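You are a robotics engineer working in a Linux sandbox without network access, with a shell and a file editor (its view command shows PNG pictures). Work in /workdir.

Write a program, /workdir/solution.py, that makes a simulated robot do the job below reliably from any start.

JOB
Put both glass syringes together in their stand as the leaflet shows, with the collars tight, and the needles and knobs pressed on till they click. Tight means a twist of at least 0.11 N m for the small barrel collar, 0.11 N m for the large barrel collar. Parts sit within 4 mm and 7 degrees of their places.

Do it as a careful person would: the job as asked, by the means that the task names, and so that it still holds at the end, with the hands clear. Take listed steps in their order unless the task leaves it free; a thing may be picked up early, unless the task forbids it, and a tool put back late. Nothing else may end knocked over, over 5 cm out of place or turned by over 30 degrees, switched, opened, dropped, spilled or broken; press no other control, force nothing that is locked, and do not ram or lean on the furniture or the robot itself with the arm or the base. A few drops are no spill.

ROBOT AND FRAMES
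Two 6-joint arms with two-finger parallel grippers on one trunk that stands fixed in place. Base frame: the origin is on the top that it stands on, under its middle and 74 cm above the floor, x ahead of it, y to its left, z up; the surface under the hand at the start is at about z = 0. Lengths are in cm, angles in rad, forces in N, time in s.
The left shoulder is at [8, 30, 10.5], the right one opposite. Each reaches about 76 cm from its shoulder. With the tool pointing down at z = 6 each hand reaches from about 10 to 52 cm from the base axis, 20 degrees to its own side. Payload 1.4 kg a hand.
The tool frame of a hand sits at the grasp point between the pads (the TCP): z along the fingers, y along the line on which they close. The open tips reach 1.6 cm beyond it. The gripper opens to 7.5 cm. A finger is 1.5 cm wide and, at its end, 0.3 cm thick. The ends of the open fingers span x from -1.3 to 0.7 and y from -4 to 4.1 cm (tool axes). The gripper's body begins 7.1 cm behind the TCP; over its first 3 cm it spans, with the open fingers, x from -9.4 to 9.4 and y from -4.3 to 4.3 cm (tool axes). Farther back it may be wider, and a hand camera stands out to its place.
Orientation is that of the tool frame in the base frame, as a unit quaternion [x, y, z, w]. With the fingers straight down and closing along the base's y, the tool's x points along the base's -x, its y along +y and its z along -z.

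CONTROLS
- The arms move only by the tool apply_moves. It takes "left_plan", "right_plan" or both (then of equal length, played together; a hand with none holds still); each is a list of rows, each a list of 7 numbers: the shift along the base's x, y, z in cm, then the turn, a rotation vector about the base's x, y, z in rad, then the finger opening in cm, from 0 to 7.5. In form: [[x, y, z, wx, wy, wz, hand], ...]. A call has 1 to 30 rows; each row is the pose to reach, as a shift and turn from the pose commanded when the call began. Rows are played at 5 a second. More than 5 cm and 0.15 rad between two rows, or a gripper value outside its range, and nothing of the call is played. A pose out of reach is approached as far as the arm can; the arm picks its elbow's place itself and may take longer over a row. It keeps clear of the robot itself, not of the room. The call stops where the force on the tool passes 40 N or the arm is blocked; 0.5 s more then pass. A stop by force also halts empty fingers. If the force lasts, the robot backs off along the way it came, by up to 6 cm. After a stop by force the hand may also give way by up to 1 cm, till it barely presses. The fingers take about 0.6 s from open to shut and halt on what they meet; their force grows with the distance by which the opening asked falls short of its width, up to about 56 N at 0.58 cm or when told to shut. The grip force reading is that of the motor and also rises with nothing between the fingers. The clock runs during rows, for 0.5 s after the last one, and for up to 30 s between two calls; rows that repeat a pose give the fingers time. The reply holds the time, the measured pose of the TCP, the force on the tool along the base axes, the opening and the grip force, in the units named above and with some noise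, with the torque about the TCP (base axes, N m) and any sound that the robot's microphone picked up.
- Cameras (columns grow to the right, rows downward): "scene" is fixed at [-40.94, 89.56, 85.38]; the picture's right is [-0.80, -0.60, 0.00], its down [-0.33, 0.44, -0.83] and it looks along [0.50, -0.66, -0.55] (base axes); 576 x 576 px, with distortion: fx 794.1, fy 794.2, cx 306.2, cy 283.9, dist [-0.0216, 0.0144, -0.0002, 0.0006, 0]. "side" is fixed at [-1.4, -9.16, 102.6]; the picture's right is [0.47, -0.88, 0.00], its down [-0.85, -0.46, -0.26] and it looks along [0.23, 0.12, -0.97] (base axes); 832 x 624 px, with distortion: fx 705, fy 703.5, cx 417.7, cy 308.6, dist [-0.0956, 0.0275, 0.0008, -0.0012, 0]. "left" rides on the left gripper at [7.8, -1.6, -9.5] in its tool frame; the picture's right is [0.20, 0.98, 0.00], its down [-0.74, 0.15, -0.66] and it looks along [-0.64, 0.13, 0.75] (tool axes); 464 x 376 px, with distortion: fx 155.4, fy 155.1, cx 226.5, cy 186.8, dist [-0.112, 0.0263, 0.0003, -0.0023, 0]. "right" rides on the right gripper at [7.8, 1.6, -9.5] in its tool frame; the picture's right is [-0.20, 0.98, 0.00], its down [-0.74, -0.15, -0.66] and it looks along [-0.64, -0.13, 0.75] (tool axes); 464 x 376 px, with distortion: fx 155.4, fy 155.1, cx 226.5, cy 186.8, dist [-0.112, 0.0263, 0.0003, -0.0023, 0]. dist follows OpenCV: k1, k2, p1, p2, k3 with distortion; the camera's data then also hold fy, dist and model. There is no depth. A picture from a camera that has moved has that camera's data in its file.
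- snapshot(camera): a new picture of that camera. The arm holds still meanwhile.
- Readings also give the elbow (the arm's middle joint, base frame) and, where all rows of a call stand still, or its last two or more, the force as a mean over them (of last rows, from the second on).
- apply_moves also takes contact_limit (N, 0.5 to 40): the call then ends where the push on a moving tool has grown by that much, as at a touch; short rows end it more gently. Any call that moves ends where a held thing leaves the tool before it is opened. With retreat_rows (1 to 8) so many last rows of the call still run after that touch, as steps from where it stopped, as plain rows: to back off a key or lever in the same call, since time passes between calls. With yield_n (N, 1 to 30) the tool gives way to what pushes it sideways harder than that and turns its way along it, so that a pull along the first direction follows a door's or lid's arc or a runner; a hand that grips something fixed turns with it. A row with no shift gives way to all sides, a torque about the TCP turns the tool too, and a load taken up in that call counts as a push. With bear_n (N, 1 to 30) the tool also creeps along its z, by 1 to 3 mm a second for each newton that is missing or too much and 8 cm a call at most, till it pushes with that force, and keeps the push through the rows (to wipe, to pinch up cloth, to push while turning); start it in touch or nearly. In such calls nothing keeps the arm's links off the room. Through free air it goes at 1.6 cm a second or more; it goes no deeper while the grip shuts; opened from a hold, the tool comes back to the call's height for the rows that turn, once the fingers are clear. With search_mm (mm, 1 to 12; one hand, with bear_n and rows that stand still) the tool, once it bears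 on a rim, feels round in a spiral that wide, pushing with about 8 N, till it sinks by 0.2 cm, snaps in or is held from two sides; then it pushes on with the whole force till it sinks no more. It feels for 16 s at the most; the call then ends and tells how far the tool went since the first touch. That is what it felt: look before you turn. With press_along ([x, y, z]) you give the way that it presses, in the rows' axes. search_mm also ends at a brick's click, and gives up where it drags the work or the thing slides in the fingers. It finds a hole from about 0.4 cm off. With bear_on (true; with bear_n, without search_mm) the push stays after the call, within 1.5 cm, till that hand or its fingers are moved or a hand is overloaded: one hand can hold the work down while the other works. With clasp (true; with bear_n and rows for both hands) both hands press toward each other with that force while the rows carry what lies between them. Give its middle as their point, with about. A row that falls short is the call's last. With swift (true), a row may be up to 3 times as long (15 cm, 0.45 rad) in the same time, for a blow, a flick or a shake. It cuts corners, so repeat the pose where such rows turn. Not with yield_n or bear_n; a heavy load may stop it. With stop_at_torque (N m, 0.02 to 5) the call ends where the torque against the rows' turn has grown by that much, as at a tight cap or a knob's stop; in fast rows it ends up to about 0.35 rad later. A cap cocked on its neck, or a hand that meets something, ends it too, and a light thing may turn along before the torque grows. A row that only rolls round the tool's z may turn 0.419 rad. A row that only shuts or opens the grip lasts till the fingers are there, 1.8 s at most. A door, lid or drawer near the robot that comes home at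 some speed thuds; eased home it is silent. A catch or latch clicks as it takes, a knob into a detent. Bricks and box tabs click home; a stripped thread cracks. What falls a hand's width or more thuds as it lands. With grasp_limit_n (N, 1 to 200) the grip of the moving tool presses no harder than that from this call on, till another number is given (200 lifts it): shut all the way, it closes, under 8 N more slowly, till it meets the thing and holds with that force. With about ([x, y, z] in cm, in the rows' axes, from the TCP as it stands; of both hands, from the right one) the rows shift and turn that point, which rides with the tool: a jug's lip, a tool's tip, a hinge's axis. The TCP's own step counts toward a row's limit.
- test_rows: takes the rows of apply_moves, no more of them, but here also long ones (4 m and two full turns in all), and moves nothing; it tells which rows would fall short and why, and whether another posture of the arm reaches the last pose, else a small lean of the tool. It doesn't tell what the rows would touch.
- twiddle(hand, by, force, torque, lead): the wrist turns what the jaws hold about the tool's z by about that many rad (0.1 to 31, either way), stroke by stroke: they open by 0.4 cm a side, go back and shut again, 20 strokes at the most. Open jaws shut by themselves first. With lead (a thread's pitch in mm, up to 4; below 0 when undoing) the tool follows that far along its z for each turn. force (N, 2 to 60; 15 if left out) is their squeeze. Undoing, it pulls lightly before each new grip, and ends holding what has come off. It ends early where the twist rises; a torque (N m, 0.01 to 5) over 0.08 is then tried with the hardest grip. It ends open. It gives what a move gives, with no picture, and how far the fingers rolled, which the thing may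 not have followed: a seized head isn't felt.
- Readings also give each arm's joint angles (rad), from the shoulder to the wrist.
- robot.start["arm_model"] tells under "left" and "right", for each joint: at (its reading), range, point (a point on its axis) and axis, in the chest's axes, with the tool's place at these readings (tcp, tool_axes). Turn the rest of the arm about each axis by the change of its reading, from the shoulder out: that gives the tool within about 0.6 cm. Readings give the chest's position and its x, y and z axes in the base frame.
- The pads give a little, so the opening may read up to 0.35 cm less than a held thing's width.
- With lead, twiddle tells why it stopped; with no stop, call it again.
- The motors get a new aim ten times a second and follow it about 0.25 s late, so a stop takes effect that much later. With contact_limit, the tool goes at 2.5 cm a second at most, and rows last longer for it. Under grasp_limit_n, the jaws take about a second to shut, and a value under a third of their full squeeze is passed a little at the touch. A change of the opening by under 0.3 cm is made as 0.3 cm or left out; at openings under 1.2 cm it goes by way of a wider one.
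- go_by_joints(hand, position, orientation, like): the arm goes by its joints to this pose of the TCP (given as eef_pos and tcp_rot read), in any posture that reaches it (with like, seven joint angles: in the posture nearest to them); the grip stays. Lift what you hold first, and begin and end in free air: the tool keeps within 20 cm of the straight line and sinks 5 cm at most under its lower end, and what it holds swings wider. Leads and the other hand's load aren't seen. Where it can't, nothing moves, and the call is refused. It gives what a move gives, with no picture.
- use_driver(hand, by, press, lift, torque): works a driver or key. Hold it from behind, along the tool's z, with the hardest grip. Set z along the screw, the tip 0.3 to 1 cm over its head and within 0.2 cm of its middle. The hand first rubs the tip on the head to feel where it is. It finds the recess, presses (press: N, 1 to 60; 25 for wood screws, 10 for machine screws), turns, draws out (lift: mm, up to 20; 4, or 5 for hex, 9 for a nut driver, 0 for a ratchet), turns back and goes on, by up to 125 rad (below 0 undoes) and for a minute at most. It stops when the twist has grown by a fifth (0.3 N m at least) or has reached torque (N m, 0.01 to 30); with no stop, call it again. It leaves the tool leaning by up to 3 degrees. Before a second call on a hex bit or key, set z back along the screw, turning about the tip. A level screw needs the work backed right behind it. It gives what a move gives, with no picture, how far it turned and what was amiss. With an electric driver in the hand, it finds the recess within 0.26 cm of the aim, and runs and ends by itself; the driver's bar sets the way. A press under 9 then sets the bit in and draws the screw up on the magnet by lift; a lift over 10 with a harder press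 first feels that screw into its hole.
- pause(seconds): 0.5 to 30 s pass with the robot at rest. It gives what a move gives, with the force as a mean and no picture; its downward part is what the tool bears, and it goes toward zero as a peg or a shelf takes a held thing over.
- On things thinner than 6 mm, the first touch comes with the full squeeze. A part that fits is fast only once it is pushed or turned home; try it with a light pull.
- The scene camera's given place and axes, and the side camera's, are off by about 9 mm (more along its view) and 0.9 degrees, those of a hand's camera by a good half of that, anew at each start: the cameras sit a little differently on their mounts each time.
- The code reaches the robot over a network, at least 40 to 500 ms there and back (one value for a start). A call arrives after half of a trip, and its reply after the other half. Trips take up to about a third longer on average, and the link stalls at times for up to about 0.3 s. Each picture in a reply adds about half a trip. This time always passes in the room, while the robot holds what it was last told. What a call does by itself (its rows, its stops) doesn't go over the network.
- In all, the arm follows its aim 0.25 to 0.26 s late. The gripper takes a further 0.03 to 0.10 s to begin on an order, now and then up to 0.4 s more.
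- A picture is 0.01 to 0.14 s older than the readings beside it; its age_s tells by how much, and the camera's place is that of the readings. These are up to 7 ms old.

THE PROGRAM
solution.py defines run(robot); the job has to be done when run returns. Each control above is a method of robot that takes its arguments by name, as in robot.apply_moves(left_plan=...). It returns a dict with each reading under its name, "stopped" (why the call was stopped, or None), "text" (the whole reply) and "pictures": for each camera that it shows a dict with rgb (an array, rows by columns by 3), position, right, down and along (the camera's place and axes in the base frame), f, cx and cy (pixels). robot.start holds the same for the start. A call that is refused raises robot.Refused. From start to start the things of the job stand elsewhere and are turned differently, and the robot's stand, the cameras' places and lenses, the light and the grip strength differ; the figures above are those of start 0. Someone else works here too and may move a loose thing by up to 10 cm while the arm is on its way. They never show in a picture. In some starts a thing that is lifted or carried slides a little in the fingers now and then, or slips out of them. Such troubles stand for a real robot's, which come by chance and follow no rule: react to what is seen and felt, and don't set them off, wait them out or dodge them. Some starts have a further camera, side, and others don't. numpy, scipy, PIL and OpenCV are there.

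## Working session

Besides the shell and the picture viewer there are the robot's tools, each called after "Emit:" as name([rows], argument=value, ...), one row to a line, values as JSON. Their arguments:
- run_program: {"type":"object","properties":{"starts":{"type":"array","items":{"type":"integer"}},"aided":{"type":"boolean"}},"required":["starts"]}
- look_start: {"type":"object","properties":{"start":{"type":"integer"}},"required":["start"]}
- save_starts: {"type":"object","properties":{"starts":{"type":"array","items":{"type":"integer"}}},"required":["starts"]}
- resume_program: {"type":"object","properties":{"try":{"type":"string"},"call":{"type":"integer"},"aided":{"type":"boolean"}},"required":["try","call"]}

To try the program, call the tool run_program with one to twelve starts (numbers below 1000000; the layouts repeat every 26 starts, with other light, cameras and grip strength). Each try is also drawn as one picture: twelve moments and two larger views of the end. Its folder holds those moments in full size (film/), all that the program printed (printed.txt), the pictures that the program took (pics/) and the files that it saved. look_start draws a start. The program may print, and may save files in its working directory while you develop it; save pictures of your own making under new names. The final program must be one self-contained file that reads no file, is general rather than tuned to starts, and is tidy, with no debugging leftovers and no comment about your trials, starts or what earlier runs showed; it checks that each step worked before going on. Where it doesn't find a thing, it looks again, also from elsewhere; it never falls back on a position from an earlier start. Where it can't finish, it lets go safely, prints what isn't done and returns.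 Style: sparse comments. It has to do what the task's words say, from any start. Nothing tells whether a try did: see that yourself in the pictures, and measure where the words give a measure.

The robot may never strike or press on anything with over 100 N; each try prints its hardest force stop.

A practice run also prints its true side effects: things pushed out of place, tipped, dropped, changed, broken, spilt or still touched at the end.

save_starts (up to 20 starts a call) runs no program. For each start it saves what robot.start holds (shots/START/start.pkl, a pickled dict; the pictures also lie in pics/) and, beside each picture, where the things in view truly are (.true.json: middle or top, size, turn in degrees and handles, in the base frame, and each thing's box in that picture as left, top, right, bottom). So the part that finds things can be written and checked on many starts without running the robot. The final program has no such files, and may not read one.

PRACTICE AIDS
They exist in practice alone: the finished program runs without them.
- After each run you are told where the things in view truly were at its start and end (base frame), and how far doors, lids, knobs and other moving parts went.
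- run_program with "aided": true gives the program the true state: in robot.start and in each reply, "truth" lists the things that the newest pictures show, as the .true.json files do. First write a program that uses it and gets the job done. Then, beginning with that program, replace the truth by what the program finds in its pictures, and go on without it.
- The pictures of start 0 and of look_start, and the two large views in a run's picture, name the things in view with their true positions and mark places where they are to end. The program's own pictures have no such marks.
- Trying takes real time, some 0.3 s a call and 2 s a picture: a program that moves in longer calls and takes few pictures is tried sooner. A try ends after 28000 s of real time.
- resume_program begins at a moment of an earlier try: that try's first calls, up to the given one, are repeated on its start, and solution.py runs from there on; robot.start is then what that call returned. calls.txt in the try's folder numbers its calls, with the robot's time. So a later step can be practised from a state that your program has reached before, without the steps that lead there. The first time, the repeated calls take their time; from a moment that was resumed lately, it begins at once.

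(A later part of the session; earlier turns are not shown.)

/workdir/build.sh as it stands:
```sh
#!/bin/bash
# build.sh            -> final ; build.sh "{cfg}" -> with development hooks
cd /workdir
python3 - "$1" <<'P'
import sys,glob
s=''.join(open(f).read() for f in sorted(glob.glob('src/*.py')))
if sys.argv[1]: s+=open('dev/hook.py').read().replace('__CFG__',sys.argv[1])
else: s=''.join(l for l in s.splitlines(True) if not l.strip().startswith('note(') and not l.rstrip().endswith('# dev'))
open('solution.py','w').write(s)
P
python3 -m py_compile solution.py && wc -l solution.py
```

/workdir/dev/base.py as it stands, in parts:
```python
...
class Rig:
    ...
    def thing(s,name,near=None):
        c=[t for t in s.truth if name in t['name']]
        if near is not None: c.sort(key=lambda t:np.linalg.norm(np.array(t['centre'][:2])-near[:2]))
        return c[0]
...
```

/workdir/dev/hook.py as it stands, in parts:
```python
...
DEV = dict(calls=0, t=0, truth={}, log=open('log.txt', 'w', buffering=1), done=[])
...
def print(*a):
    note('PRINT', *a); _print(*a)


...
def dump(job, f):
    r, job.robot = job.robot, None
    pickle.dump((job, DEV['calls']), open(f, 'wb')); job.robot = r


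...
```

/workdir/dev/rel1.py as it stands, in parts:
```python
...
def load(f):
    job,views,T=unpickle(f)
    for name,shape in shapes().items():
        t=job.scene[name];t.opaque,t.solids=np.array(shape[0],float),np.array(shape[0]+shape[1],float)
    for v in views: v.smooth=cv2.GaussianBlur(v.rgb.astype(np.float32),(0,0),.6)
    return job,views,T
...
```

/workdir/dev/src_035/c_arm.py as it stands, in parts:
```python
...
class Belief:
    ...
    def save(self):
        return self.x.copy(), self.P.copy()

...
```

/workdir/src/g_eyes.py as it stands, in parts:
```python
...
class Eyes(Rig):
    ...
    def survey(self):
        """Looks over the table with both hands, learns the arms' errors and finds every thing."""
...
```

```bash
cd /workdir && cp solution.py dev/final_056.py && rm -rf dev/src_056 && cp -r src dev/src_056 && ls runs/056_start121 && ls runs/056_start121/film runs/056_start121/pics | head -40 && head -30 runs/056_start121/calls.txt | cut -c1-220
```

```text
calls.txt
film
film.png
pics
printed.txt
solution.py
runs/056_start121/film:
00_0s.png
01_41s.png
02_98s.png
03_152s.png
04_237s.png
05_330s.png
06_507s.png
07_694s.png
08_858s.png
09_1005s.png
10_1247s.png
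11_1408s.png

runs/056_start121/pics:
000_left.json
000_left.png
000_right.json
000_right.png
000_scene.json
000_scene.png
000_side.json
000_side.png
006_left.json
006_left.png
010_left.json
010_left.png
014_left.json
014_left.png
018_left.json
018_left.png
022_left.json
022_left.png
026_left.json
026_left.png
030_left.json
030_left.png
032_right.json
032_right.png
036_right.json
1 2.1 s apply_moves
2 4.6 s apply_moves
3 6.8 s apply_moves
4 8.8 s apply_moves
5 9.3 s snapshot
6 10.4 s apply_moves
7 14.2 s apply_moves
8 14.6 s snapshot
9 17.7 s apply_moves
10 20.1 s apply_moves
11 20.5 s snapshot
12 21.9 s apply_moves
13 25.5 s apply_moves
14 25.8 s snapshot
15 30.3 s apply_moves
16 33.1 s apply_moves
17 33.5 s snapshot
18 35.5 s apply_moves
19 41.3 s apply_moves
20 41.7 s snapshot
21 43.3 s apply_moves
22 48.0 s apply_moves
23 48.4 s snapshot
24 52.8 s apply_moves
25 53.3 s snapshot
26 54.5 s apply_moves
27 58.0 s apply_moves
28 58.3 s snapshot
29 62.2 s apply_moves
30 66.8 s apply_moves
```

View /workdir/runs/056_start121/film.png

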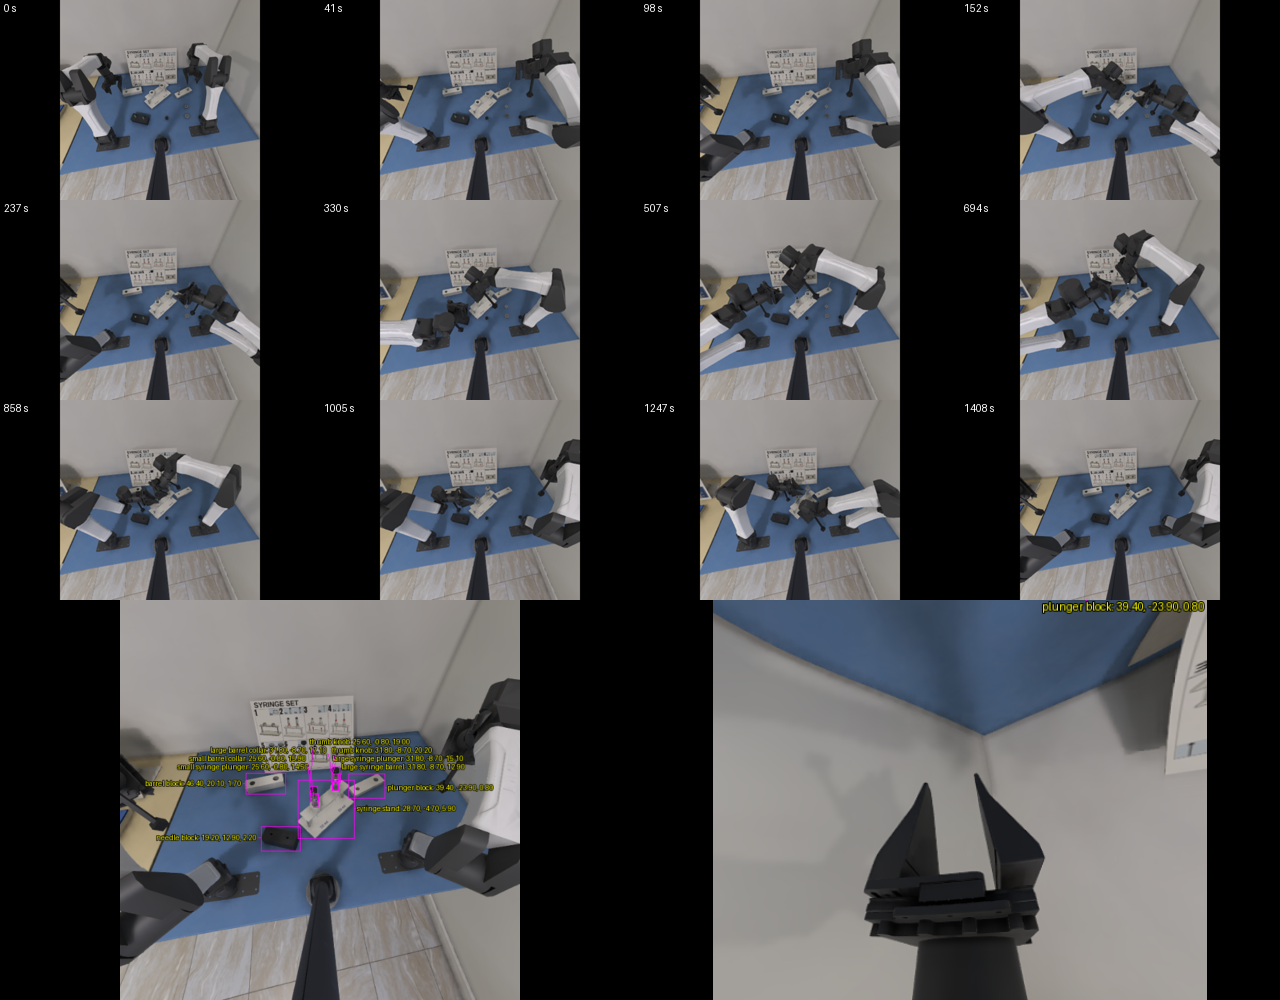

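```bash
cd /workdir && python3 - <<'P'
from PIL import Image
import json,glob,numpy as np
a=[Image.open('runs/056_start121/film/'+n) for n in ('00_0s.png','01_41s.png')]
W=sum(i.width for i in a);im=Image.new('RGB',(W,a[0].height));x=0
for i in a: im.paste(i,(x,0));x+=i.width
im.save('/tmp/s121.png');print(im.size)
for f in sorted(glob.glob('runs/056_start121/pics/0[0-3]*.json'))[:14]:
    d=json.load(open(f));print(f.split('/')[-1],np.round(d['position'],1))
P
for s in 113 115 120 123; do echo == $s; cat runs/056_start$s/printed.txt; ls runs/056_start$s/film; done; grep -n "def survey" -A75 src/g_eyes.py | head -170
```

```text
(1280, 400)
000_left.json [32.2 28.1 20.7]
000_right.json [ 32.4 -28.2  21.6]
000_scene.json [-8.2 -1.2 62.4]
000_side.json [ 16.9  -3.7 100.2]
006_left.json [16.5 35.5 26.5]
010_left.json [ 7.9 10.1 24.5]
014_left.json [ 2.3 -2.5 25.4]
018_left.json [21.2 28.2 25.1]
022_left.json [24.5  8.7 22.3]
026_left.json [30.4 35.3 25.2]
030_left.json [-3.2 10.  24.8]
032_right.json [ 17.8 -28.4  26.6]
036_right.json [ 30.6 -17.9  25. ]
== 113
tighten collar (large): the left hand does not get to its place
Both syringes are assembled.
00_0s.png
01_39s.png
02_91s.png
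03_154s.png
04_238s.png
05_330s.png
06_507s.png
07_699s.png
08_864s.png
09_1014s.png
10_1252s.png
11_1461s.png
== 115
survey: cannot find the barrel block
survey: cannot find the barrel block
survey: cannot find the barrel block
survey: cannot find the barrel block
Both syringes are assembled.
00_0s.png
01_56s.png
02_128s.png
03_228s.png
04_369s.png
05_595s.png
06_864s.png
07_1068s.png
08_1320s.png
09_1715s.png
10_2111s.png
11_2598s.png
== 120
survey: cannot find the barrel block
fit plunger (large): the large plunger does not go home in the large barrel
fit plunger (large): the large plunger does not go home in the large barrel
Both syringes are assembled.
00_0s.png
01_54s.png
02_105s.png
03_173s.png
04_282s.png
05_399s.png
06_615s.png
07_800s.png
08_984s.png
09_1216s.png
10_1422s.png
11_1708s.png
== 123
fit knob (large): the large knob is not where it was
Both syringes are assembled.
00_0s.png
01_38s.png
02_103s.png
03_149s.png
04_205s.png
05_287s.png
06_440s.png
07_607s.png
08_751s.png
09_878s.png
10_1084s.png
11_1225s.png
50:    def survey(self):
51-        """Looks over the table with both hands, learns the arms' errors and finds every thing."""
52-        scene, views = self.scene, []
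53-        self.unfold()
54-        level = list(self.first.values())
55-        for arm in self.arms.values():
56-            level.append(self.snapshot(arm))
57-            self.sweep(arm, views, (7.5, 4, 7.5, 2, 0, 7.5))
58-            self.park(arm)
59-        views += level
60-        for view in views:
61-            fit_hand(view)
62-        match_views(views, self.belief)
63-        for view in views:
64-            view.mask_robot()
65-        find_table(scene, views)
66-        _, foot, yaw = candidates(scene, scene['leaflet'], views, 1)[0]
67-        scene['leaflet'].put(None, foot, rot(2, yaw), np.zeros(6))
68-        for name in ON_TABLE:
69-            find(scene, scene[name], views)
70-        self.find_missing()
71-        for name in ('barrel block', 'plunger block', 'stand'):
72-            self.tell_ends(scene[name], views)
73-        self.surveyed = True
74-
75-    def find_missing(self):
76-        """Looks for whatever is not where it was believed: first near there, then all over the table."""
77-        for turn in range(4):
78-            missing = [self.scene[name] for name in ON_TABLE if not self.scene[name].found]
79-            if not missing:
80-                return
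81-            note('looking for', [t.name for t in missing])
82-            views, wanted = [], np.ones(len(TABLE_CELLS))
83-            if turn < 2 and missing[0].ever_found:
84-                wanted = np.exp(-(norm(TABLE_CELLS - missing[0].point(0)) / 13) ** 2)
85-            for arm in self.arms.values():
86-                if not arm.held:
87-                    self.sweep(arm, views, (7.5,) * (2 if wanted.min() < 1 else 5), wanted)
88-                    self.park(arm)
89-            for thing in missing:
90-                find(self.scene, thing, views)
91-        raise Trouble('cannot find the ' + missing[0].name)
92-
93-    def tell_ends(self, thing, views):
94-        """Settles which end of a block or the stand is the large one, looking closer until it is plain."""
95-        evidence, sides = sum(ends_evidence(self.scene, thing, view) for view in views), []
96-        for turn in range(7):
97-            note('ends of', thing.name, evidence)
98-            if evidence < 0:
99-                turn_round(self.scene, thing)
100-                evidence = -evidence
101-            if evidence > 18:
102-                break
103-            with contextlib.suppress(Trouble):
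104-                end = thing.point(thing.height, SLOT[SIZES[turn % 2]])
105-                view, = self.observe([self.face(end[None], self.arms.values(), sides, steep=True)], thing)
106-                sides.append(thing.point(0) - view.eye)
107-                evidence += ends_evidence(self.scene, thing, view)
108-            self.find_missing()
109-
110-    def viewpoint(self, arm, points, across, steep, keep_clear):
111-        """Score and link angles of the best place to see the points from, across the directions given."""
112-        target, u, n = points.mean(0), self.random.uniform, 4000
113-        heading, slope, far = u(-math.pi, math.pi, n), u(15, 50 if steep else 95, n) * DEG, u(12, 36, n)
114-        R = aim(heading + u(-.5, .5, n), slope - u(0, 30, n) * DEG)
115-        links = arm.reach(target - far[:, None] * aim(heading, slope)[..., 2] - R @ arm.lens_place, R)
116-        links = np.vstack([arm.links, links[arm.leeway(links) > .08]])
117-        p, R = arm.pose(links)
118-        rays = target - p - R @ arm.lens_place
119-        score = -.13 * norm(rays) - arm.dislike(links) * .6 - .004 * norm((links - arm.links) * JOINT_COST)
120-        for side in across:
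121-            score += 3 / len(across) * np.minimum(abs(np.cross(unit(rays), unit(side * [1, 1, 0]))[:, 2]), .8)
122-        score[0] += .3
123-        space, probe, best = self.space(arm), copy.copy(self.first[arm.hand]), (-99, None)
124-        other = self.arms[OTHER[arm.hand]].spheres(load=NO_LOAD)
125-        for i in np.argsort(-score):
```

View /tmp/s121.png

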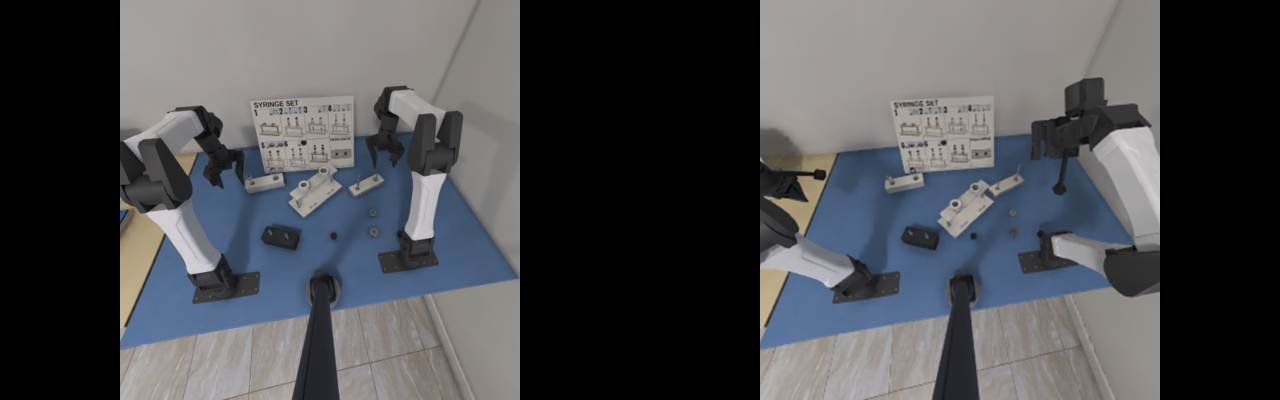

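View /workdir/runs/056_start115/film.png

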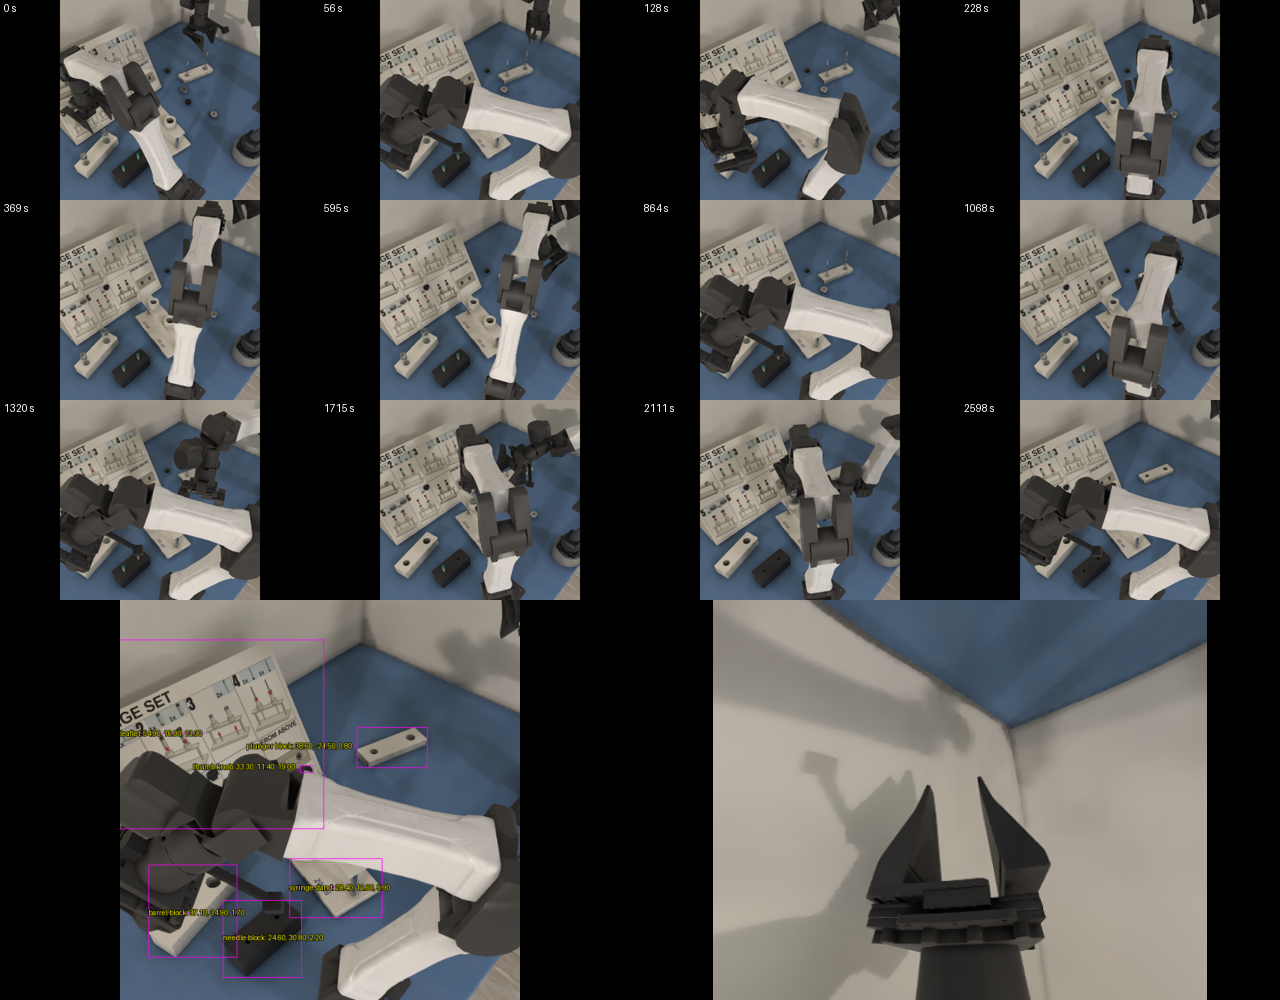

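View /workdir/runs/056_start120/film.png

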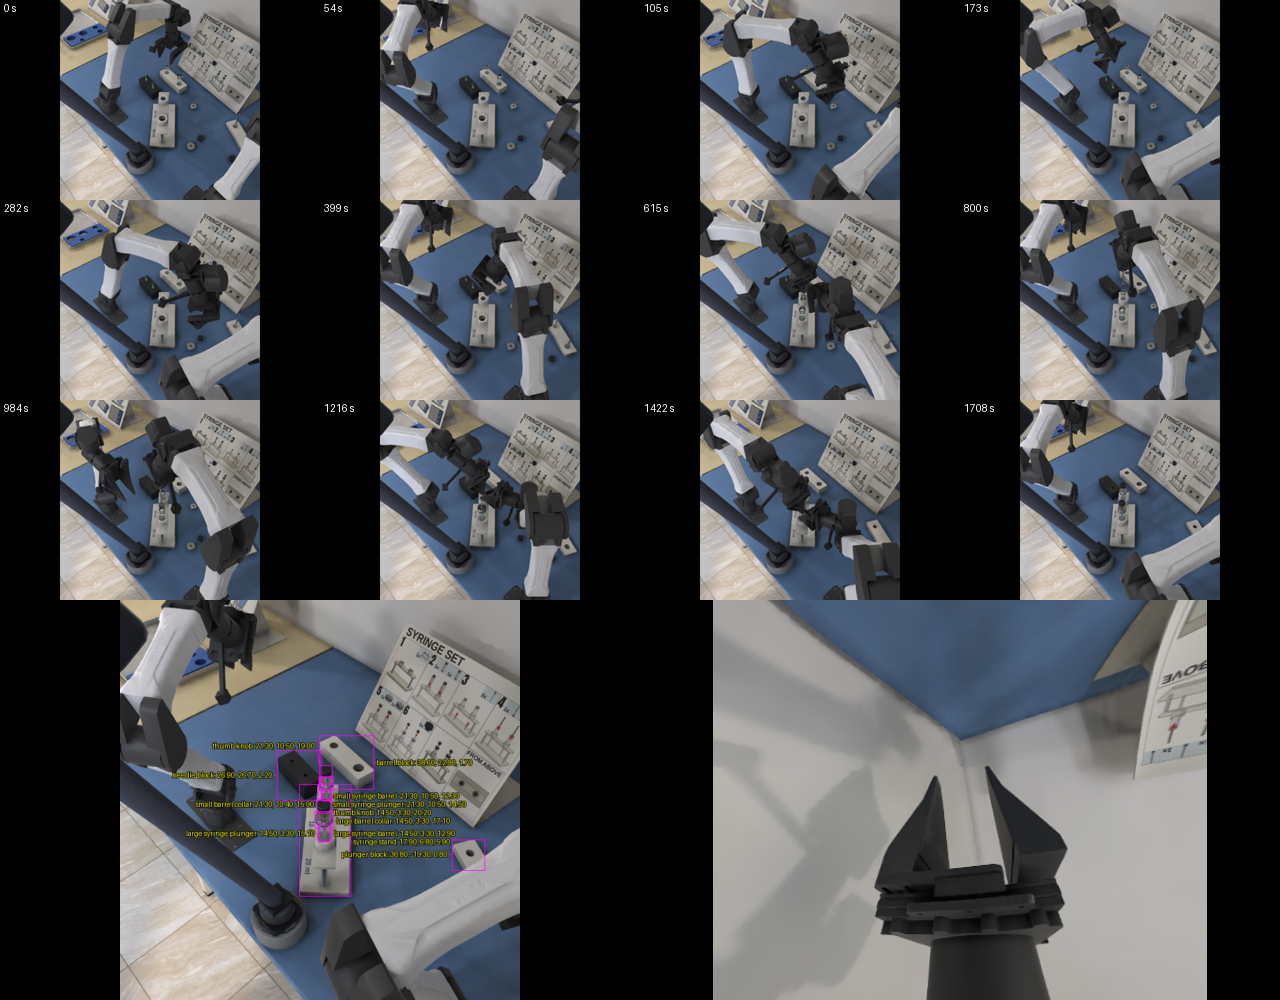

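```bash
cd /workdir && ls dev; sed -n 1,49p src/g_eyes.py; cat src/e_xmap.py
```

```text
__pycache__
arm.py
ast1.py
base.py
cal1.py
cal2.py
cal3.py
cal4.py
cal5.py
cal6.py
cam.py
coll.py
do100.py
dr2.py
dry.py
e1.py
e2.py
e3.py
ed.py
edge.py
feas1.py
feas2.py
feas3.py
final_035.py
final_056.py
fing1.py
fing2.py
fit1.py
fit2.py
fuzz.py
hook.py
kin.py
kn1.py
lg.py
lib.py
m100.png
mock.py
mont.py
moved.py
mut1.py
nbv.py
obs.py
rel1.py
sc1.py
sc2.py
sc3.py
sc4.py
sc5.py
sc6.py
sc7.py
scr.py
shape1.py
sift1.py
solution_031.py
src_031
src_035
src_056
survey1.py
survey2.py
t1.py
t10.py
t11.py
t2.py
t3.py
t4.py
t5.py
t6.py
t7.py
t8.py
t9.py
tab.py
touch.py
truth.py
vw.py
x_knob.py
x_mut.py
x_pl.py
x_sing.py
xp.py


# ---------------------------------------------------------------- looking

ON_TABLE = ('stand', 'plunger block', 'barrel block', 'needle block', 'large collar', 'small collar', 'small knob', 'large knob')


class Eyes(Rig):
    def __init__(self, robot):
        super().__init__(robot)
        self.first = {hand: View(robot.start['pictures'][hand], arm, self.arms[OTHER[hand]]) for hand, arm in self.arms.items()}
        self.surveyed = False

    def snapshot(self, arm):
        return View(self.robot.snapshot(camera=arm.hand)['pictures'][arm.hand], arm, self.arms[OTHER[arm.hand]])

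    def lookout(self, arm, wanted, earlier):
        """Link angles whose picture adds most to what the earlier views show of the table."""
        u, n = self.random.uniform, 1500
        turn, r = -SIDE[arm.hand] * u(-.9, 1.6, n), u(20, 46, n)
        links = arm.reach(pivot(arm.hand) * [1, 1, 0] + np.c_[r * np.cos(turn), r * np.sin(turn), u(15, 24, n)],
                          aim(turn + u(-1.3, 1.3, n), u(8, 30, n) * DEG))
        links = links[arm.leeway(links) > .06][:400]
        links = links[self.space(arm).gap(links) > 3]
        if not len(links):
            raise Trouble('no free place to look from')

        def worth(view):
            return view.sees(TABLE_CELLS, 12)[0] * np.minimum(1, (33 / norm(TABLE_CELLS - view.eye)) ** 2)

        shown = [(worth(view), unit(TABLE_CELLS - view.eye)) for view in earlier]
        wanted = wanted * np.exp(-sum(w for w, _ in shown))
        probe, gains = copy.copy(self.first[arm.hand]), []
        probe.depth = np.where(probe.depth > 0, 1e3, 0)
        for q in links:
            probe.eye, probe.axes = arm.lens(q)
            new, rays = worth(probe), unit(TABLE_CELLS - probe.eye)
            for w, old in shown:
                new *= 1 - .8 * w * np.exp(-(norm(rays - old) / .4) ** 2)
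            gains.append(wanted @ (1 - np.exp(-new)) * math.exp(-.15 * arm.dislike(q)))
        return links[np.argmax(gains)]

    def sweep(self, arm, views, openings, wanted=np.ones(len(TABLE_CELLS))):
        for opening in openings:
            with contextlib.suppress(Trouble):
                self.grip(arm, opening, 10)
                self.travel(arm, self.lookout(arm, wanted, views))
                views.append(self.snapshot(arm))



# ---------------------------------------------------------------- finding things on the table

CELL = .25
GRID = np.dstack(np.meshgrid(np.arange(-4, 82, CELL), np.arange(-86, 64, CELL), indexing='ij'))
HOLDS = {'barrel block': ('barrel', .4, 1), 'plunger block': ('plunger', .6, 1), 'needle block': ('needle', .6, .6)}


def grid_at(z):
    return np.dstack([GRID, np.full(GRID.shape[:2], z)]).astype(np.float32)


def table_map(views, heights, known=()):
    """What the views agree to show at these heights, known things aside: not the table, something dark, and how well."""
    total = np.zeros(GRID.shape[:2] + (3,), np.float32)
    for view in views:
        view.place()
        colours = view.colours.copy()
        for thing in known:
            p, R = thing.frame()
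            for solid in thing.opaque:
                X = (outline([solid], (view.eye - p) @ R, .5)[0] @ R.T + p - view.eye) @ view.axes
                X = X[X[:, 2] > .35 * norm(X)]
                if len(X):
                    cv2.fillConvexPoly(colours, cv2.convexHull(view.pixels(X).round().astype(np.int32)), (0, 0, 0))
        layers = []
        for z in heights:
            seen, uv = view.sees(grid_at(z))
            layers.append(seen[..., None] * cv2.remap(colours, uv.astype(np.float32), None, cv2.INTER_LINEAR))
        far = norm(grid_at(0) - view.eye)
        total += (np.minimum(1, (30 / far) ** 2) * np.clip(4 * view.eye[2] / far - .9, 0, 1))[..., None] * np.min(layers, 0)
    return total[..., 0] / (total[..., 2] + .005), total[..., 1] / (total[..., 2] + .005), total[..., 2]


def find_table(scene, views):
    """The walls stand at the table's right and far edges."""
    solid, _, weight = table_map(views, [0])
    free = cv2.morphologyEx(((solid < .4) & (weight > .03)).astype(np.uint8), cv2.MORPH_OPEN, np.ones((7, 7)))
    _, labels, stats, _ = cv2.connectedComponentsWithStats(free)
    if len(stats) < 2:
        raise Trouble('the table is not seen')
    x, y = GRID[labels == 1 + stats[1:, cv2.CC_STAT_AREA].argmax()].T
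    scene.wall, scene.left, scene.back = np.percentile(y, 1), np.percentile(y, 99.8), np.percentile(x, 99)


def footprint_scores(within, around, hx, hy, r, yaws, rim):
    """The mean of one map within a footprint less that of the other round it: best score and yaw for each cell."""
    n = int((math.hypot(hx, hy) + r + rim) / CELL) + 2
    P = np.dstack(np.meshgrid(*[np.arange(-n, n + 1) * CELL] * 2, [0], indexing='ij'))
    best, turn = np.full(within.shape, -9.0), np.zeros(within.shape)
    for yaw in yaws:
        gap = solid_gaps(P, np.array([[0, 0, -99, 99, hx, hy, r, yaw]]))[..., 0]
        inside, outside = (gap < -.1) * np.where(gap > -rim, 1, .4), (gap > .2) & (gap < rim)
        score = (cv2.filter2D(within.astype(np.float32), -1, inside / inside.sum())
                 - cv2.filter2D(around.astype(np.float32), -1, outside / outside.sum()))
        best, turn = np.maximum(best, score), np.where(score > best, yaw, turn)
    return best, turn


def candidates(scene, thing, views, count):
    """Likely places of a thing that stands on the table: score, foot and yaw."""
    _, _, _, top, hx, hy, r, _ = thing.opaque[0]
    others = [t for t in scene.known() if isinstance(t.root, Thing) and t.root is not thing]
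    heights = [0] if thing.kind == 'leaflet' else [top - .3] if r else [.2, top]
    solid, dark, weight = table_map(views, heights, [t for t in others if t.kind != 'leaflet'])
    black = thing.kind == 'knob' or thing.name == 'needle block'
    evidence = np.minimum(1, (solid + dark) * .62) ** 2 * np.minimum(1, .3 + 3 * dark) if black else np.maximum(solid - .6 * dark, 0) ** 3
    feet = np.vstack([ROBOT_FEET] + [t.upright()[:1] for t in others if t.parent is None])
    taken = solid_gaps(grid_at(.9), feet).min(-1) < .2
    taken |= (GRID[..., 1] < scene.wall) | (GRID[..., 1] > scene.left) | (GRID[..., 0] > scene.back)
    unknown = taken | (weight < .02)
    yaws = np.arange(-135, -44, 2) if thing.kind == 'leaflet' else np.arange(0, 180, 180 if r else 3)
    score, turn = footprint_scores(np.where(taken, 0, np.where(unknown, .3, evidence)), np.where(unknown, .3, evidence),
                                   hx, hy, r, yaws * DEG, 2.5 if thing.kind == 'leaflet' else 1.3)
    places = []
    for _ in range(count):
        i = np.unravel_index(score.argmax(), score.shape)
        places.append((score[i], np.r_[GRID[i], 0], turn[i]))
        score[norm(GRID - GRID[i]) < (2.2 if r else 6)] = -9
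    return places


def fill(scene, block):
    """Believes a block's parts to stand in it."""
    kind, z, share = HOLDS[block.name]
    for size in SIZES:
        scene[size + ' ' + kind].seat(block, z, SLOT[size] * share, spread_of(.04, .02, 1), 2)


def fit_stored(scene, views, things):
    """Fits things to earlier views; returns the mean support."""
    support = [np.zeros(1)]
    for view in views:
        scene.belief.fade(view.arm.jitter, 0, JITTER)
        scene.fit(view, things)
        support += scene.support(view, things)
        scene.belief.fade(view.arm.jitter, 0, JITTER)
    return np.concatenate(support).mean()


def find(scene, thing, views):
    """Tries the likely places of a thing against the views' edges and keeps the best, if it is good."""
    belief, trials = scene.belief, []
    first, last_yaw = thing.name in HOLDS and not thing.ever_found, thing.yaw
    places = candidates(scene, thing, views, 4)
    saved = belief.save()
    for score, foot, yaw in places:
        if score < max(.18, places[0][0] - .35):
            continue
        yaw += math.pi * (abs(wrap(yaw - last_yaw)) > math.pi / 2)
        belief.restore(saved)
        thing.put(None, foot, rot(2, yaw), spread_of(.6, 0, 0, 2.5 * thing.oblong))
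        shown = [len(scene.edges(view, [thing])[0][0]) for view in views]
        best = [views[i] for i in np.argsort(shown)[::-1][:5] if shown[i] > 6]
        support = fit_stored(scene, best, [thing])
        trials.append((support + .3 * score, support, belief.save(), thing.turn))
        note('   try', thing.name, thing.point(0), score, support, len(best))
    belief.restore(saved)
    thing.found = bool(trials) and max(t[1] for t in trials) > .5
    if thing.found:
        _, _, state, thing.turn = max(trials, key=lambda t: t[0])
        belief.restore(state)
        thing.ever_found = True
        if first:
            fill(scene, thing)
    return thing.found


def turn_round(scene, thing):
    """Swaps the ends of a block or the stand."""
    thing.turn = thing.turn @ rot(2, math.pi)


def ends_evidence(scene, thing, view):
    """How much better the view fits the small and large ends as believed than swapped."""
    family, saved, scores = scene.family(thing), scene.belief.save(), []
    for _ in range(2):
        scene.belief.fade(view.arm.jitter, 0, JITTER)
        thing.wander(.2)
        scene.fit(view, family)
        scores.append((np.concatenate(scene.support(view, family)) - .5).sum())
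        scene.belief.restore(saved)
        turn_round(scene, thing)
    return scores[0] - scores[1]
```

```bash
cd /workdir && cat dev/hook.py; sed -n '/def attempt/,$p' src/i_job.py; ls runs/056_start115/pics | grep png | head -90 | tr '\n' ' '
```

```text
# ================================================================ development hooks
import sys, pickle, time, os, traceback
sys.path.insert(0, '/workdir/dev')
from base import guard
np.set_printoptions(precision=2, suppress=True, linewidth=250)
CFG = __CFG__
DEV = dict(calls=0, t=0, truth={}, log=open('log.txt', 'w', buffering=1), done=[])


def fmt(w):
    if isinstance(w, (float, np.floating)): return '%.2f' % w
    if isinstance(w, (list, tuple)): return '[' + ' '.join(map(fmt, w)) + ']'
    return str(w)


def note(*words):
    DEV['log'].write('[%d %.0fs] ' % (DEV['calls'], DEV['t']) + ' '.join(map(fmt, words)) + '\n')


_print = print
def print(*a):
    note('PRINT', *a); _print(*a)


class Proxy:
    def __init__(s, r): s.r, s.start, s.Refused = r, r.start, r.Refused
    def __getattr__(s, name):
        def call(**k):
            rep = getattr(s.r, name)(**k)
            DEV['calls'] += 1; DEV['t'] = rep.get('t', DEV['t'])
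            if rep.get('truth'): DEV['truth'] = rep['truth']
            if rep.get('stopped') or rep.get('heard'): note('   !!', rep.get('stopped'), rep.get('heard'))
            if 'would meet' in rep.get('text', '') or 'fell short' in rep.get('text', '') or 'out of reach' in rep.get('text', ''): note('   !! text', [l for l in rep['text'].split('\n') if 'reach' in l or 'short' in l])
            if DEV['calls'] > CFG.get('max_calls', 4000): raise SystemExit
            return rep
        return call


def true_of(thing):
    key = {'collar': thing.size + ' barrel collar', 'barrel': thing.size + ' syringe barrel', 'plunger': thing.size + ' syringe plunger', 'needle': 'syringe needle', 'knob': 'thumb knob'}.get(thing.kind, thing.name)
    T = [t for t in DEV['truth'] if key in t['name']]
    return min(T, key=lambda t: norm(vec(*t['centre']) - thing.point(thing.height / 2))) if T else None


def truly(collar):
    T = [true_of(t) for t in (collar.parent, collar)]
    return [T[0]['yaw'], T[1]['yaw'], T[1]['centre'][2]] if all(T) else ''


def dump(job, f):
    r, job.robot = job.robot, None
    pickle.dump((job, DEV['calls']), open(f, 'wb')); job.robot = r


_observe, _fit_standing, _play = Eyes.observe, Eyes.fit_standing, Rig.play
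def fit_standing(self, views):
    for v in views: v.smooth_ = v.__dict__.pop('smooth')
    keep = self.first; self.first = None
    r, self.robot = self.robot, None
    smooth = [v.__dict__.pop('smooth_') for v in views]
    pickle.dump((self, views, DEV['truth']), open('o%04d.pkl' % DEV['calls'], 'wb'))
    self.first, self.robot = keep, r
    for v, s in zip(views, smooth): v.smooth = s
    DEV['views'] = views
    return _fit_standing(self, views)
Eyes.fit_standing = fit_standing


def observe(self, arms, *needed):
    DEV['views'] = []
    try:
        return _observe(self, arms, *needed)
    finally:
        for k, view in enumerate(DEV['views']):
            things = [t for t in self.scene.known() if t.kind != 'leaflet']
            out = []
            for t, s in zip(things, self.scene.support(view, things)):
                if len(s) <= 8 or norm(t.point(0) - view.eye) > 28: continue
                key = true_of(t)
                out.append('%s%s %.2f/%d' % (t.name[0], t.kind[:3], s.mean(), len(s)) + (' %s' % (t.point(t.height / 2) - key['centre']).round(1) + ('t%d' % key['tilt'] if key['tilt'] % 180 else '') if key else ''))
            note('   see', view.arm.hand, ' | '.join(out).replace('  ', ' ').replace('[ ', '['))
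            im = cv2.resize((255 * (view.rgb[..., ::-1] / 255.) ** .8).astype(np.uint8), None, fx=3, fy=3, interpolation=cv2.INTER_CUBIC)
            for P, _ in self.scene.edges(view, things):
                for u in view.project(P): cv2.circle(im, tuple(np.round(((u + .5) * 3 - .5) * 8).astype(int).tolist()), 8, (0, 0, 255), -1, cv2.LINE_AA, 3)
            cv2.imwrite('o%04d%s.jpg' % (DEV['calls'], view.arm.hand[0]), im[::-1, ::-1])
Eyes.observe = observe


def play(self, arm, rows, **options):
    part = arm.held
    try:
        return _play(self, arm, rows, **options)
    finally:
        if part is not None and DEV['truth']:
            key = true_of(part)
            if key:
                d = vec(*key['centre']) - arm.pose()[0]
                last = DEV.get('inhand')
                if last and last[0] is part and last[2] == DEV['calls'] - 1 and (abs(d[2] - last[1][2]) > .3 or abs(key['tilt'] - last[3]) > 2) and np.abs(np.array(rows)[:, 3:]).max() < .1 or arm.held is None:
                    note('   SLIP?', part.name, 'rel', last and last[1], d, 'tilt', key['tilt'], 'centre', key['centre'], 'width', arm.width)
                DEV['inhand'] = part, d, DEV['calls'], key['tilt']
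Rig.play = play


def finished(self, name):
    DEV['done'].append(name); note('=== DONE', name)
    dump(self, 'ck%04d.pkl' % DEV['calls'])
    if CFG.get('until') == name: raise SystemExit
Job.finished = finished


def run(robot):
    guard(CFG.get('guard', 5000)); t0 = time.time()
    if __name__ not in sys.modules:
        import types; m = types.ModuleType(__name__); m.__dict__.update(globals()); sys.modules[__name__] = m
    if CFG.get('resume'):
        class U(pickle.Unpickler):
            def find_class(s, m, n): return globals()[n] if n in globals() and not m.startswith(('numpy', 'scipy', 'builtins', 'collections', 'copyreg')) else super().find_class(m, n)
        job, DEV['calls'] = U(open(CFG['resume'], 'rb')).load(); job.robot = Proxy(robot)
        job.__dict__.setdefault('checked', set()); job.__dict__.setdefault('surveyed', True)
        for name, shape in shapes().items():
            t = job.scene[name]; t.opaque, t.solids = np.array(shape[0], float), np.array(shape[0] + shape[1], float); t.__dict__.setdefault('undone', False); t.__dict__.setdefault('stuck_at', -math.inf)
    else:
        job = Job(Proxy(robot))
    try:
        exec(CFG.get('do', 'job.work(); job.leave(); print([title(*s) for s in job.open_steps()])'))
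    except SystemExit: pass
    except Trouble as e: print('Not finished:', e)
    except Exception: print(traceback.format_exc()[-900:])
    print('done', len(DEV['done']), DEV['done'][-1:], 'calls', DEV['calls'], 'real %.0f' % (time.time() - t0))
000_left.png 000_right.png 000_scene.png 000_side.png 006_left.png 010_left.png 014_left.png 017_left.png 021_left.png 025_left.png 029_left.png 031_right.png 035_right.png 039_right.png 043_right.png 047_right.png 051_right.png 055_right.png 060_left.png 064_left.png 067_left.png 071_left.png 075_left.png 080_right.png 083_right.png 087_right.png 090_right.png 094_right.png 099_left.png 1002_left.png 1004_left.png 1018_left.png 1020_right.png 1021_left.png 1023_right.png 1024_left.png 102_left.png 1041_right.png 1042_left.png 1045_left.png 1047_right.png 1048_left.png 106_left.png 1077_left.png 1081_left.png 1083_left.png 109_left.png 1101_left.png 1103_right.png 1104_left.png 1130_left.png 1133_right.png 1135_right.png 113_left.png 1151_right.png 1153_left.png 1154_right.png 1183_right.png 1187_left.png 1189_left.png 118_right.png 1198_left.png 1200_right.png 1201_left.png 121_right.png 1223_left.png 1227_left.png 1229_left.png 1239_left.png 1241_right.png 1242_left.png 125_right.png 1271_left.png 1274_right.png 1276_right.png 128_right.png 1290_left.png 1292_left.png 132_right.png 137_left.png 1391_right.png 1393_right.png 1407_left.png 1409_left.png 140_left.png 143_left.png 147_left.png 1505_left.png 1507_left.png 150_left.png 
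```

```bash
cd /workdir && cat > dev/do_find.py <<'P'
_find = find
def find(scene, thing, views):
    if thing.name == 'barrel block':
        r, job.robot = job.robot, None
        pickle.dump((job, views), open('f%04d.pkl' % DEV['calls'], 'wb')); job.robot = r
    return _find(scene, thing, views)
globals()['job'] = job
job.survey()
P
sed -n '/class Job/,$p' src/i_job.py | sed -n '/def work/,$p' | head -90; cat dev/lib.py | head -40; cat src/e_view.py | head -150
./build.sh "dict(guard=3000, max_calls=175, do='globals()[\"job\"]=job; exec(open(\"/workdir/dev/do_find.py\").read(), globals())')"
```

```text
    def work(self):
        failures, troubled = collections.Counter(), False
        while self.open_steps():
            step, *args = self.open_steps()[0]
            try:
                if troubled:
                    troubled = False
                    self.recover()
                if self.surveyed:
                    self.find_missing()
                step(*args)
                self.finished(title(step, *args))  # dev
            except Trouble as trouble:
                print('%s: %s' % (title(step, *args), trouble))
                failures[title(step, *args)] += 1
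                troubled = True
                if failures[title(step, *args)] > 5:
                    return

    def leave(self):
        """Puts down what a hand still holds and takes both hands clear."""
        with contextlib.suppress(Trouble):
            self.recover()
        for arm in self.arms.values():
            for action in (self.put_back, self.set_down, self.put_back, self.set_down):
                with contextlib.suppress(Trouble):
                    if arm.held:
                        action(arm)
        for arm in list(self.arms.values()) * 2:
            with contextlib.suppress(Trouble):
                self.withdraw(arm)
                self.park(arm)


def title(step, *args):
    return ' '.join([step.__name__.replace('_', ' ')] + ['(%s)' % arg for arg in args])


def run(robot):
    job = Job(robot)
    try:
        job.work()
    finally:
        job.leave()
        print('Not done: ' + ', '.join(title(*step) for step in job.open_steps()) if job.open_steps() else 'Both syringes are assembled.')
import sys,pickle,time,glob,os;sys.path.insert(0,'/workdir/dev')
def note(*w): pass
def truly(c): pass
for f in sorted(glob.glob('/workdir/src/*.py')): exec(compile(open(f).read(),f,'exec'))
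from mont import mont
from truth import truth
np.set_printoptions(precision=2,suppress=True,linewidth=200)
def remake(arms,v):
    a,o=arms[v['hand']],arms[OTHER[v['hand']]];a.motors,a.play,a.width=v['motors'],v['play'],v['width'];o.motors,o.play,o.width=v['other']
    return View(v['picture'],a,o)
def load_survey(run):
    start,V=pickle.load(open('/workdir/runs/%s/survey.pkl'%run,'rb'));b=Belief();arms={h:Arm(h,b,start) for h in SIDE}
    return b,arms,[remake(arms,v) for v in V],start
def show(v,P=(),sc=2,gam=.8,col=(0,0,255),im=None):
    if im is None: im=cv2.resize((255*(v.rgb[...,::-1]/255.)**gam).astype(np.uint8),None,fx=sc,fy=sc,interpolation=cv2.INTER_CUBIC)
    if len(P):
      for u in v.project(np.array(P)):
        if abs(u).max()<2000: cv2.circle(im,tuple(np.round(((u+.5)*sc-.5)*8).astype(int).tolist()),6,col,-1,cv2.LINE_AA,3)
    return im
Job.finished=lambda s,n:None


# ---------------------------------------------------------------- pictures

FINGER_HULL = np.array([(.9, 0, 1.6), (-.6, 0, 1.6), (.9, .35, 1.6), (-5, 0, -3.7), (1, 2.4, -4.6), (-9.4, 0, -5.5),
                        (1, 2.4, -7), (1, 0, -7)])
PALM_HULL = np.array(list(itertools.product((-9, 1), (-4.6, 4.6), (-6.3, -8.8))))
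WRIST_HULL = np.array(list(itertools.product((-4.4, -1.4), (-3, 3), (-8, -15))))
TABLE_CELLS = np.array(list(itertools.product(np.arange(2, 60, 2.5), np.arange(-60, 56, 2.5), [0])))
TRUNK = np.array([(6, y, z, 4) for y in (-30, 30) for z in (3, 7, 11)] + [(0, 0, 3, 5)]
                 + [(-.42 * h, 0, 8 + h, 3) for h in np.arange(0, 40, 1.5)])


class View:
    """A hand camera's picture with the arm's state when it was taken."""

    def __init__(self, picture, arm, other):
        self.arm, self.motors, self.play, self.width = arm, arm.motors_of(picture), arm.play, arm.width
        self.other = other, other.motors, other.width
        self.rgb = np.ascontiguousarray(picture['rgb'][..., :3])
        self.size = vec(*self.rgb.shape[1::-1])
        self.focal = vec(picture['f'], picture.get('fy', picture['f']))
        self.centre = vec(picture['cx'], picture['cy'])
        self.bend = vec(*picture.get('dist', np.zeros(5)))
        self.smooth = cv2.GaussianBlur(self.rgb.astype(np.float32), (0, 0), .6)
        self.place()
        self.mask_robot()

    def place(self):
        self.links = self.arm.to_links(self.motors, self.play)
        self.eye, self.axes = self.arm.lens(self.links)

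    def jacobian(self, point):
        return self.arm.jacobian(point, self.links, self.play, lens=True)

    def pixels(self, X):
        z = np.maximum(X[..., 2], 1e-3)
        x, y = X[..., 0] / z, X[..., 1] / z
        r = np.minimum(x * x + y * y, 9)
        k1, k2, p1, p2, k3 = self.bend
        g = 1 + r * (k1 + r * (k2 + r * k3))
        return np.stack([x * g + 2 * p1 * x * y + p2 * (r + 2 * x * x),
                         y * g + p1 * (r + 2 * y * y) + 2 * p2 * x * y], -1) * self.focal + self.centre

    def project(self, P):
        return self.pixels((P - self.eye) @ self.axes)

    def bearings(self, uv):
        """Unit rays in the camera's own axes."""
        X = np.c_[(uv - self.centre) / self.focal, np.ones(len(uv))]
        for _ in range(25):
            X[:, :2] += .7 * (uv - self.pixels(X)) / self.focal
        return unit(X)

    def mask_robot(self):
        """Draws how far each pixel is free of the robot."""
        other, motors, width = self.other
        S = np.vstack([other.spheres(other.to_links(motors, 0), width, NO_LOAD), self.arm.spheres(self.links)[-13:], TRUNK])
        ray, far = unit(S[:, :3] - self.eye), norm(S[:, :3] - self.eye)
        u = unit(np.cross(ray, self.axes[:, 0]))
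        a = np.linspace(0, 2 * math.pi, 12)[:, None, None]
        wide = np.tan(np.arcsin(np.minimum((S[:, 3] + .4) / far, .9)))[:, None]
        rims = self.pixels((ray + wide * (np.cos(a) * u + np.sin(a) * np.cross(ray, u))) @ self.axes)
        self.depth = np.full(self.rgb.shape[:2], 1e3, np.float32)
        for i in np.argsort(-far):
            if ray[i] @ self.axes[:, 2] > .25:
                cv2.fillConvexPoly(self.depth, cv2.convexHull(rims[:, i].clip(-900, 1400).astype(np.int32)), far[i] - S[i, 3])
        p, R = self.arm.pose(self.links)
        cover = np.zeros(self.rgb.shape[:2], np.uint8)
        finger = FINGER_HULL + [0, self.width / 2, 0]
        for corners in (finger, finger * [1, -1, 1], PALM_HULL, WRIST_HULL):
            cv2.fillConvexPoly(cover, cv2.convexHull(self.project(corners @ R.T + p).round().astype(np.int32)), 1)
        self.depth[cv2.dilate(cover, np.ones((7, 7))) > 0] = 0

    def sees(self, P, border=4):
        """Whether the points lie in the free part of the picture, and their pixels."""
        X = (P - self.eye) @ self.axes
        uv, far = self.pixels(X), norm(X)
        inside = (X[..., 2] > .42 * far) & np.all((uv > border) & (uv < self.size - 1 - border), -1)
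        return inside & (self.at(self.depth, uv) > far), uv

    def at(self, image, uv):
        i = np.clip(uv + .5, 0, self.size - 1).astype(int)
        return image[i[..., 1], i[..., 0]]

    def peaks(self, uv, normals, reach, rising=False, keep=4):
        """Offsets and strengths of the clearest edges across each point; rising ones lead from dark to bright."""
        offsets = np.arange(-reach - 1, reach + 1.01, .5)
        line = uv[:, None] + offsets[:, None] * normals[:, None]
        maps = [(line + k * normals[:, None, ::-1] * [-1, 1]).astype(np.float32) for k in (-1, 0, 1)]
        S = sum(cv2.remap(self.smooth, m, None, cv2.INTER_CUBIC, borderMode=cv2.BORDER_REPLICATE) for m in maps) / 3
        G = S[:, 2:] - S[:, :-2]
        G = np.where(S[:, :-2].max(2) < 130, G.max(2) - 6, 0) if rising else np.sqrt((G * G).mean(2) + 2 * G.var(2))
        a, b, c = G[:, :-2], G[:, 1:-1], G[:, 2:]
        places = offsets[2:-2] + .25 * (a - c) / np.minimum(a - 2 * b + c, -1e-6)
        strength = np.where((b > a) & (b >= c) & (b > 3), np.minimum(b / 25, 1), 0)
        best = np.argsort(-strength * b, 1)[:, :keep]
        return np.take_along_axis(places, best, 1), np.take_along_axis(strength, best, 1)

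    def edges(self, P, T, origin):
        """Pixels and normals of edge points, and how far a shift or turn about origin moves them across."""
        uv = self.project(P)
        normals = unit(self.project(P + .02 * T) - uv)[:, ::-1] * [-1, 1]
        g = ((self.project(P[:, None] + 1e-3 * np.eye(3)) - uv[:, None]) * normals[:, None]).sum(-1) * 1e3
        return uv, normals, np.c_[g, np.cross(P - origin, g)]

    def features(self):
        grey = cv2.cvtColor(self.rgb, cv2.COLOR_RGB2GRAY)
        grey = np.clip(grey * (200.0 / max(np.percentile(grey, 90), 1)), 0, 255).astype(np.uint8)
        free = cv2.erode((self.depth > 500).astype(np.uint8), np.ones((15, 15)))
        points, looks = cv2.SIFT_create(contrastThreshold=.02).detectAndCompute(grey, free)
        if len(points) < 2:
            return np.zeros((2, 3)), np.zeros((2, 128))
        return self.bearings(np.array([p.pt for p in points])), np.sqrt(looks / looks.sum(1, keepdims=True))

    def colours(self):
        """Per pixel: how surely it is not the blue table, how dark it is beside the table, and one."""
        rgb = self.smooth + 8
        tint, light = np.log(rgb[..., 2] / rgb[..., 0]), np.log(rgb[..., 0] + rgb[..., 1])
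        seen, uv = self.sees(TABLE_CELLS)
        samples = self.at(tint, uv[seen])
        blue = np.median(samples[samples > .35]) if (samples > .35).sum() > 10 else .7
        table = np.clip((tint - .42 * blue) / (.2 * blue), 0, 1) * (rgb[..., 1] > rgb[..., 0] * 1.08) * (self.depth > 500)
        table = table.astype(np.float32)
        usual = (light * table).sum() / (table.sum() + 1)
        near = (cv2.GaussianBlur(light * table, (0, 0), 20) + .01 * usual) / (cv2.GaussianBlur(table, (0, 0), 20) + .01)
        return np.dstack([1 - table, np.clip(-2 * (light - near) - .3, 0, 1), np.ones_like(table)])
2316 solution.py
```

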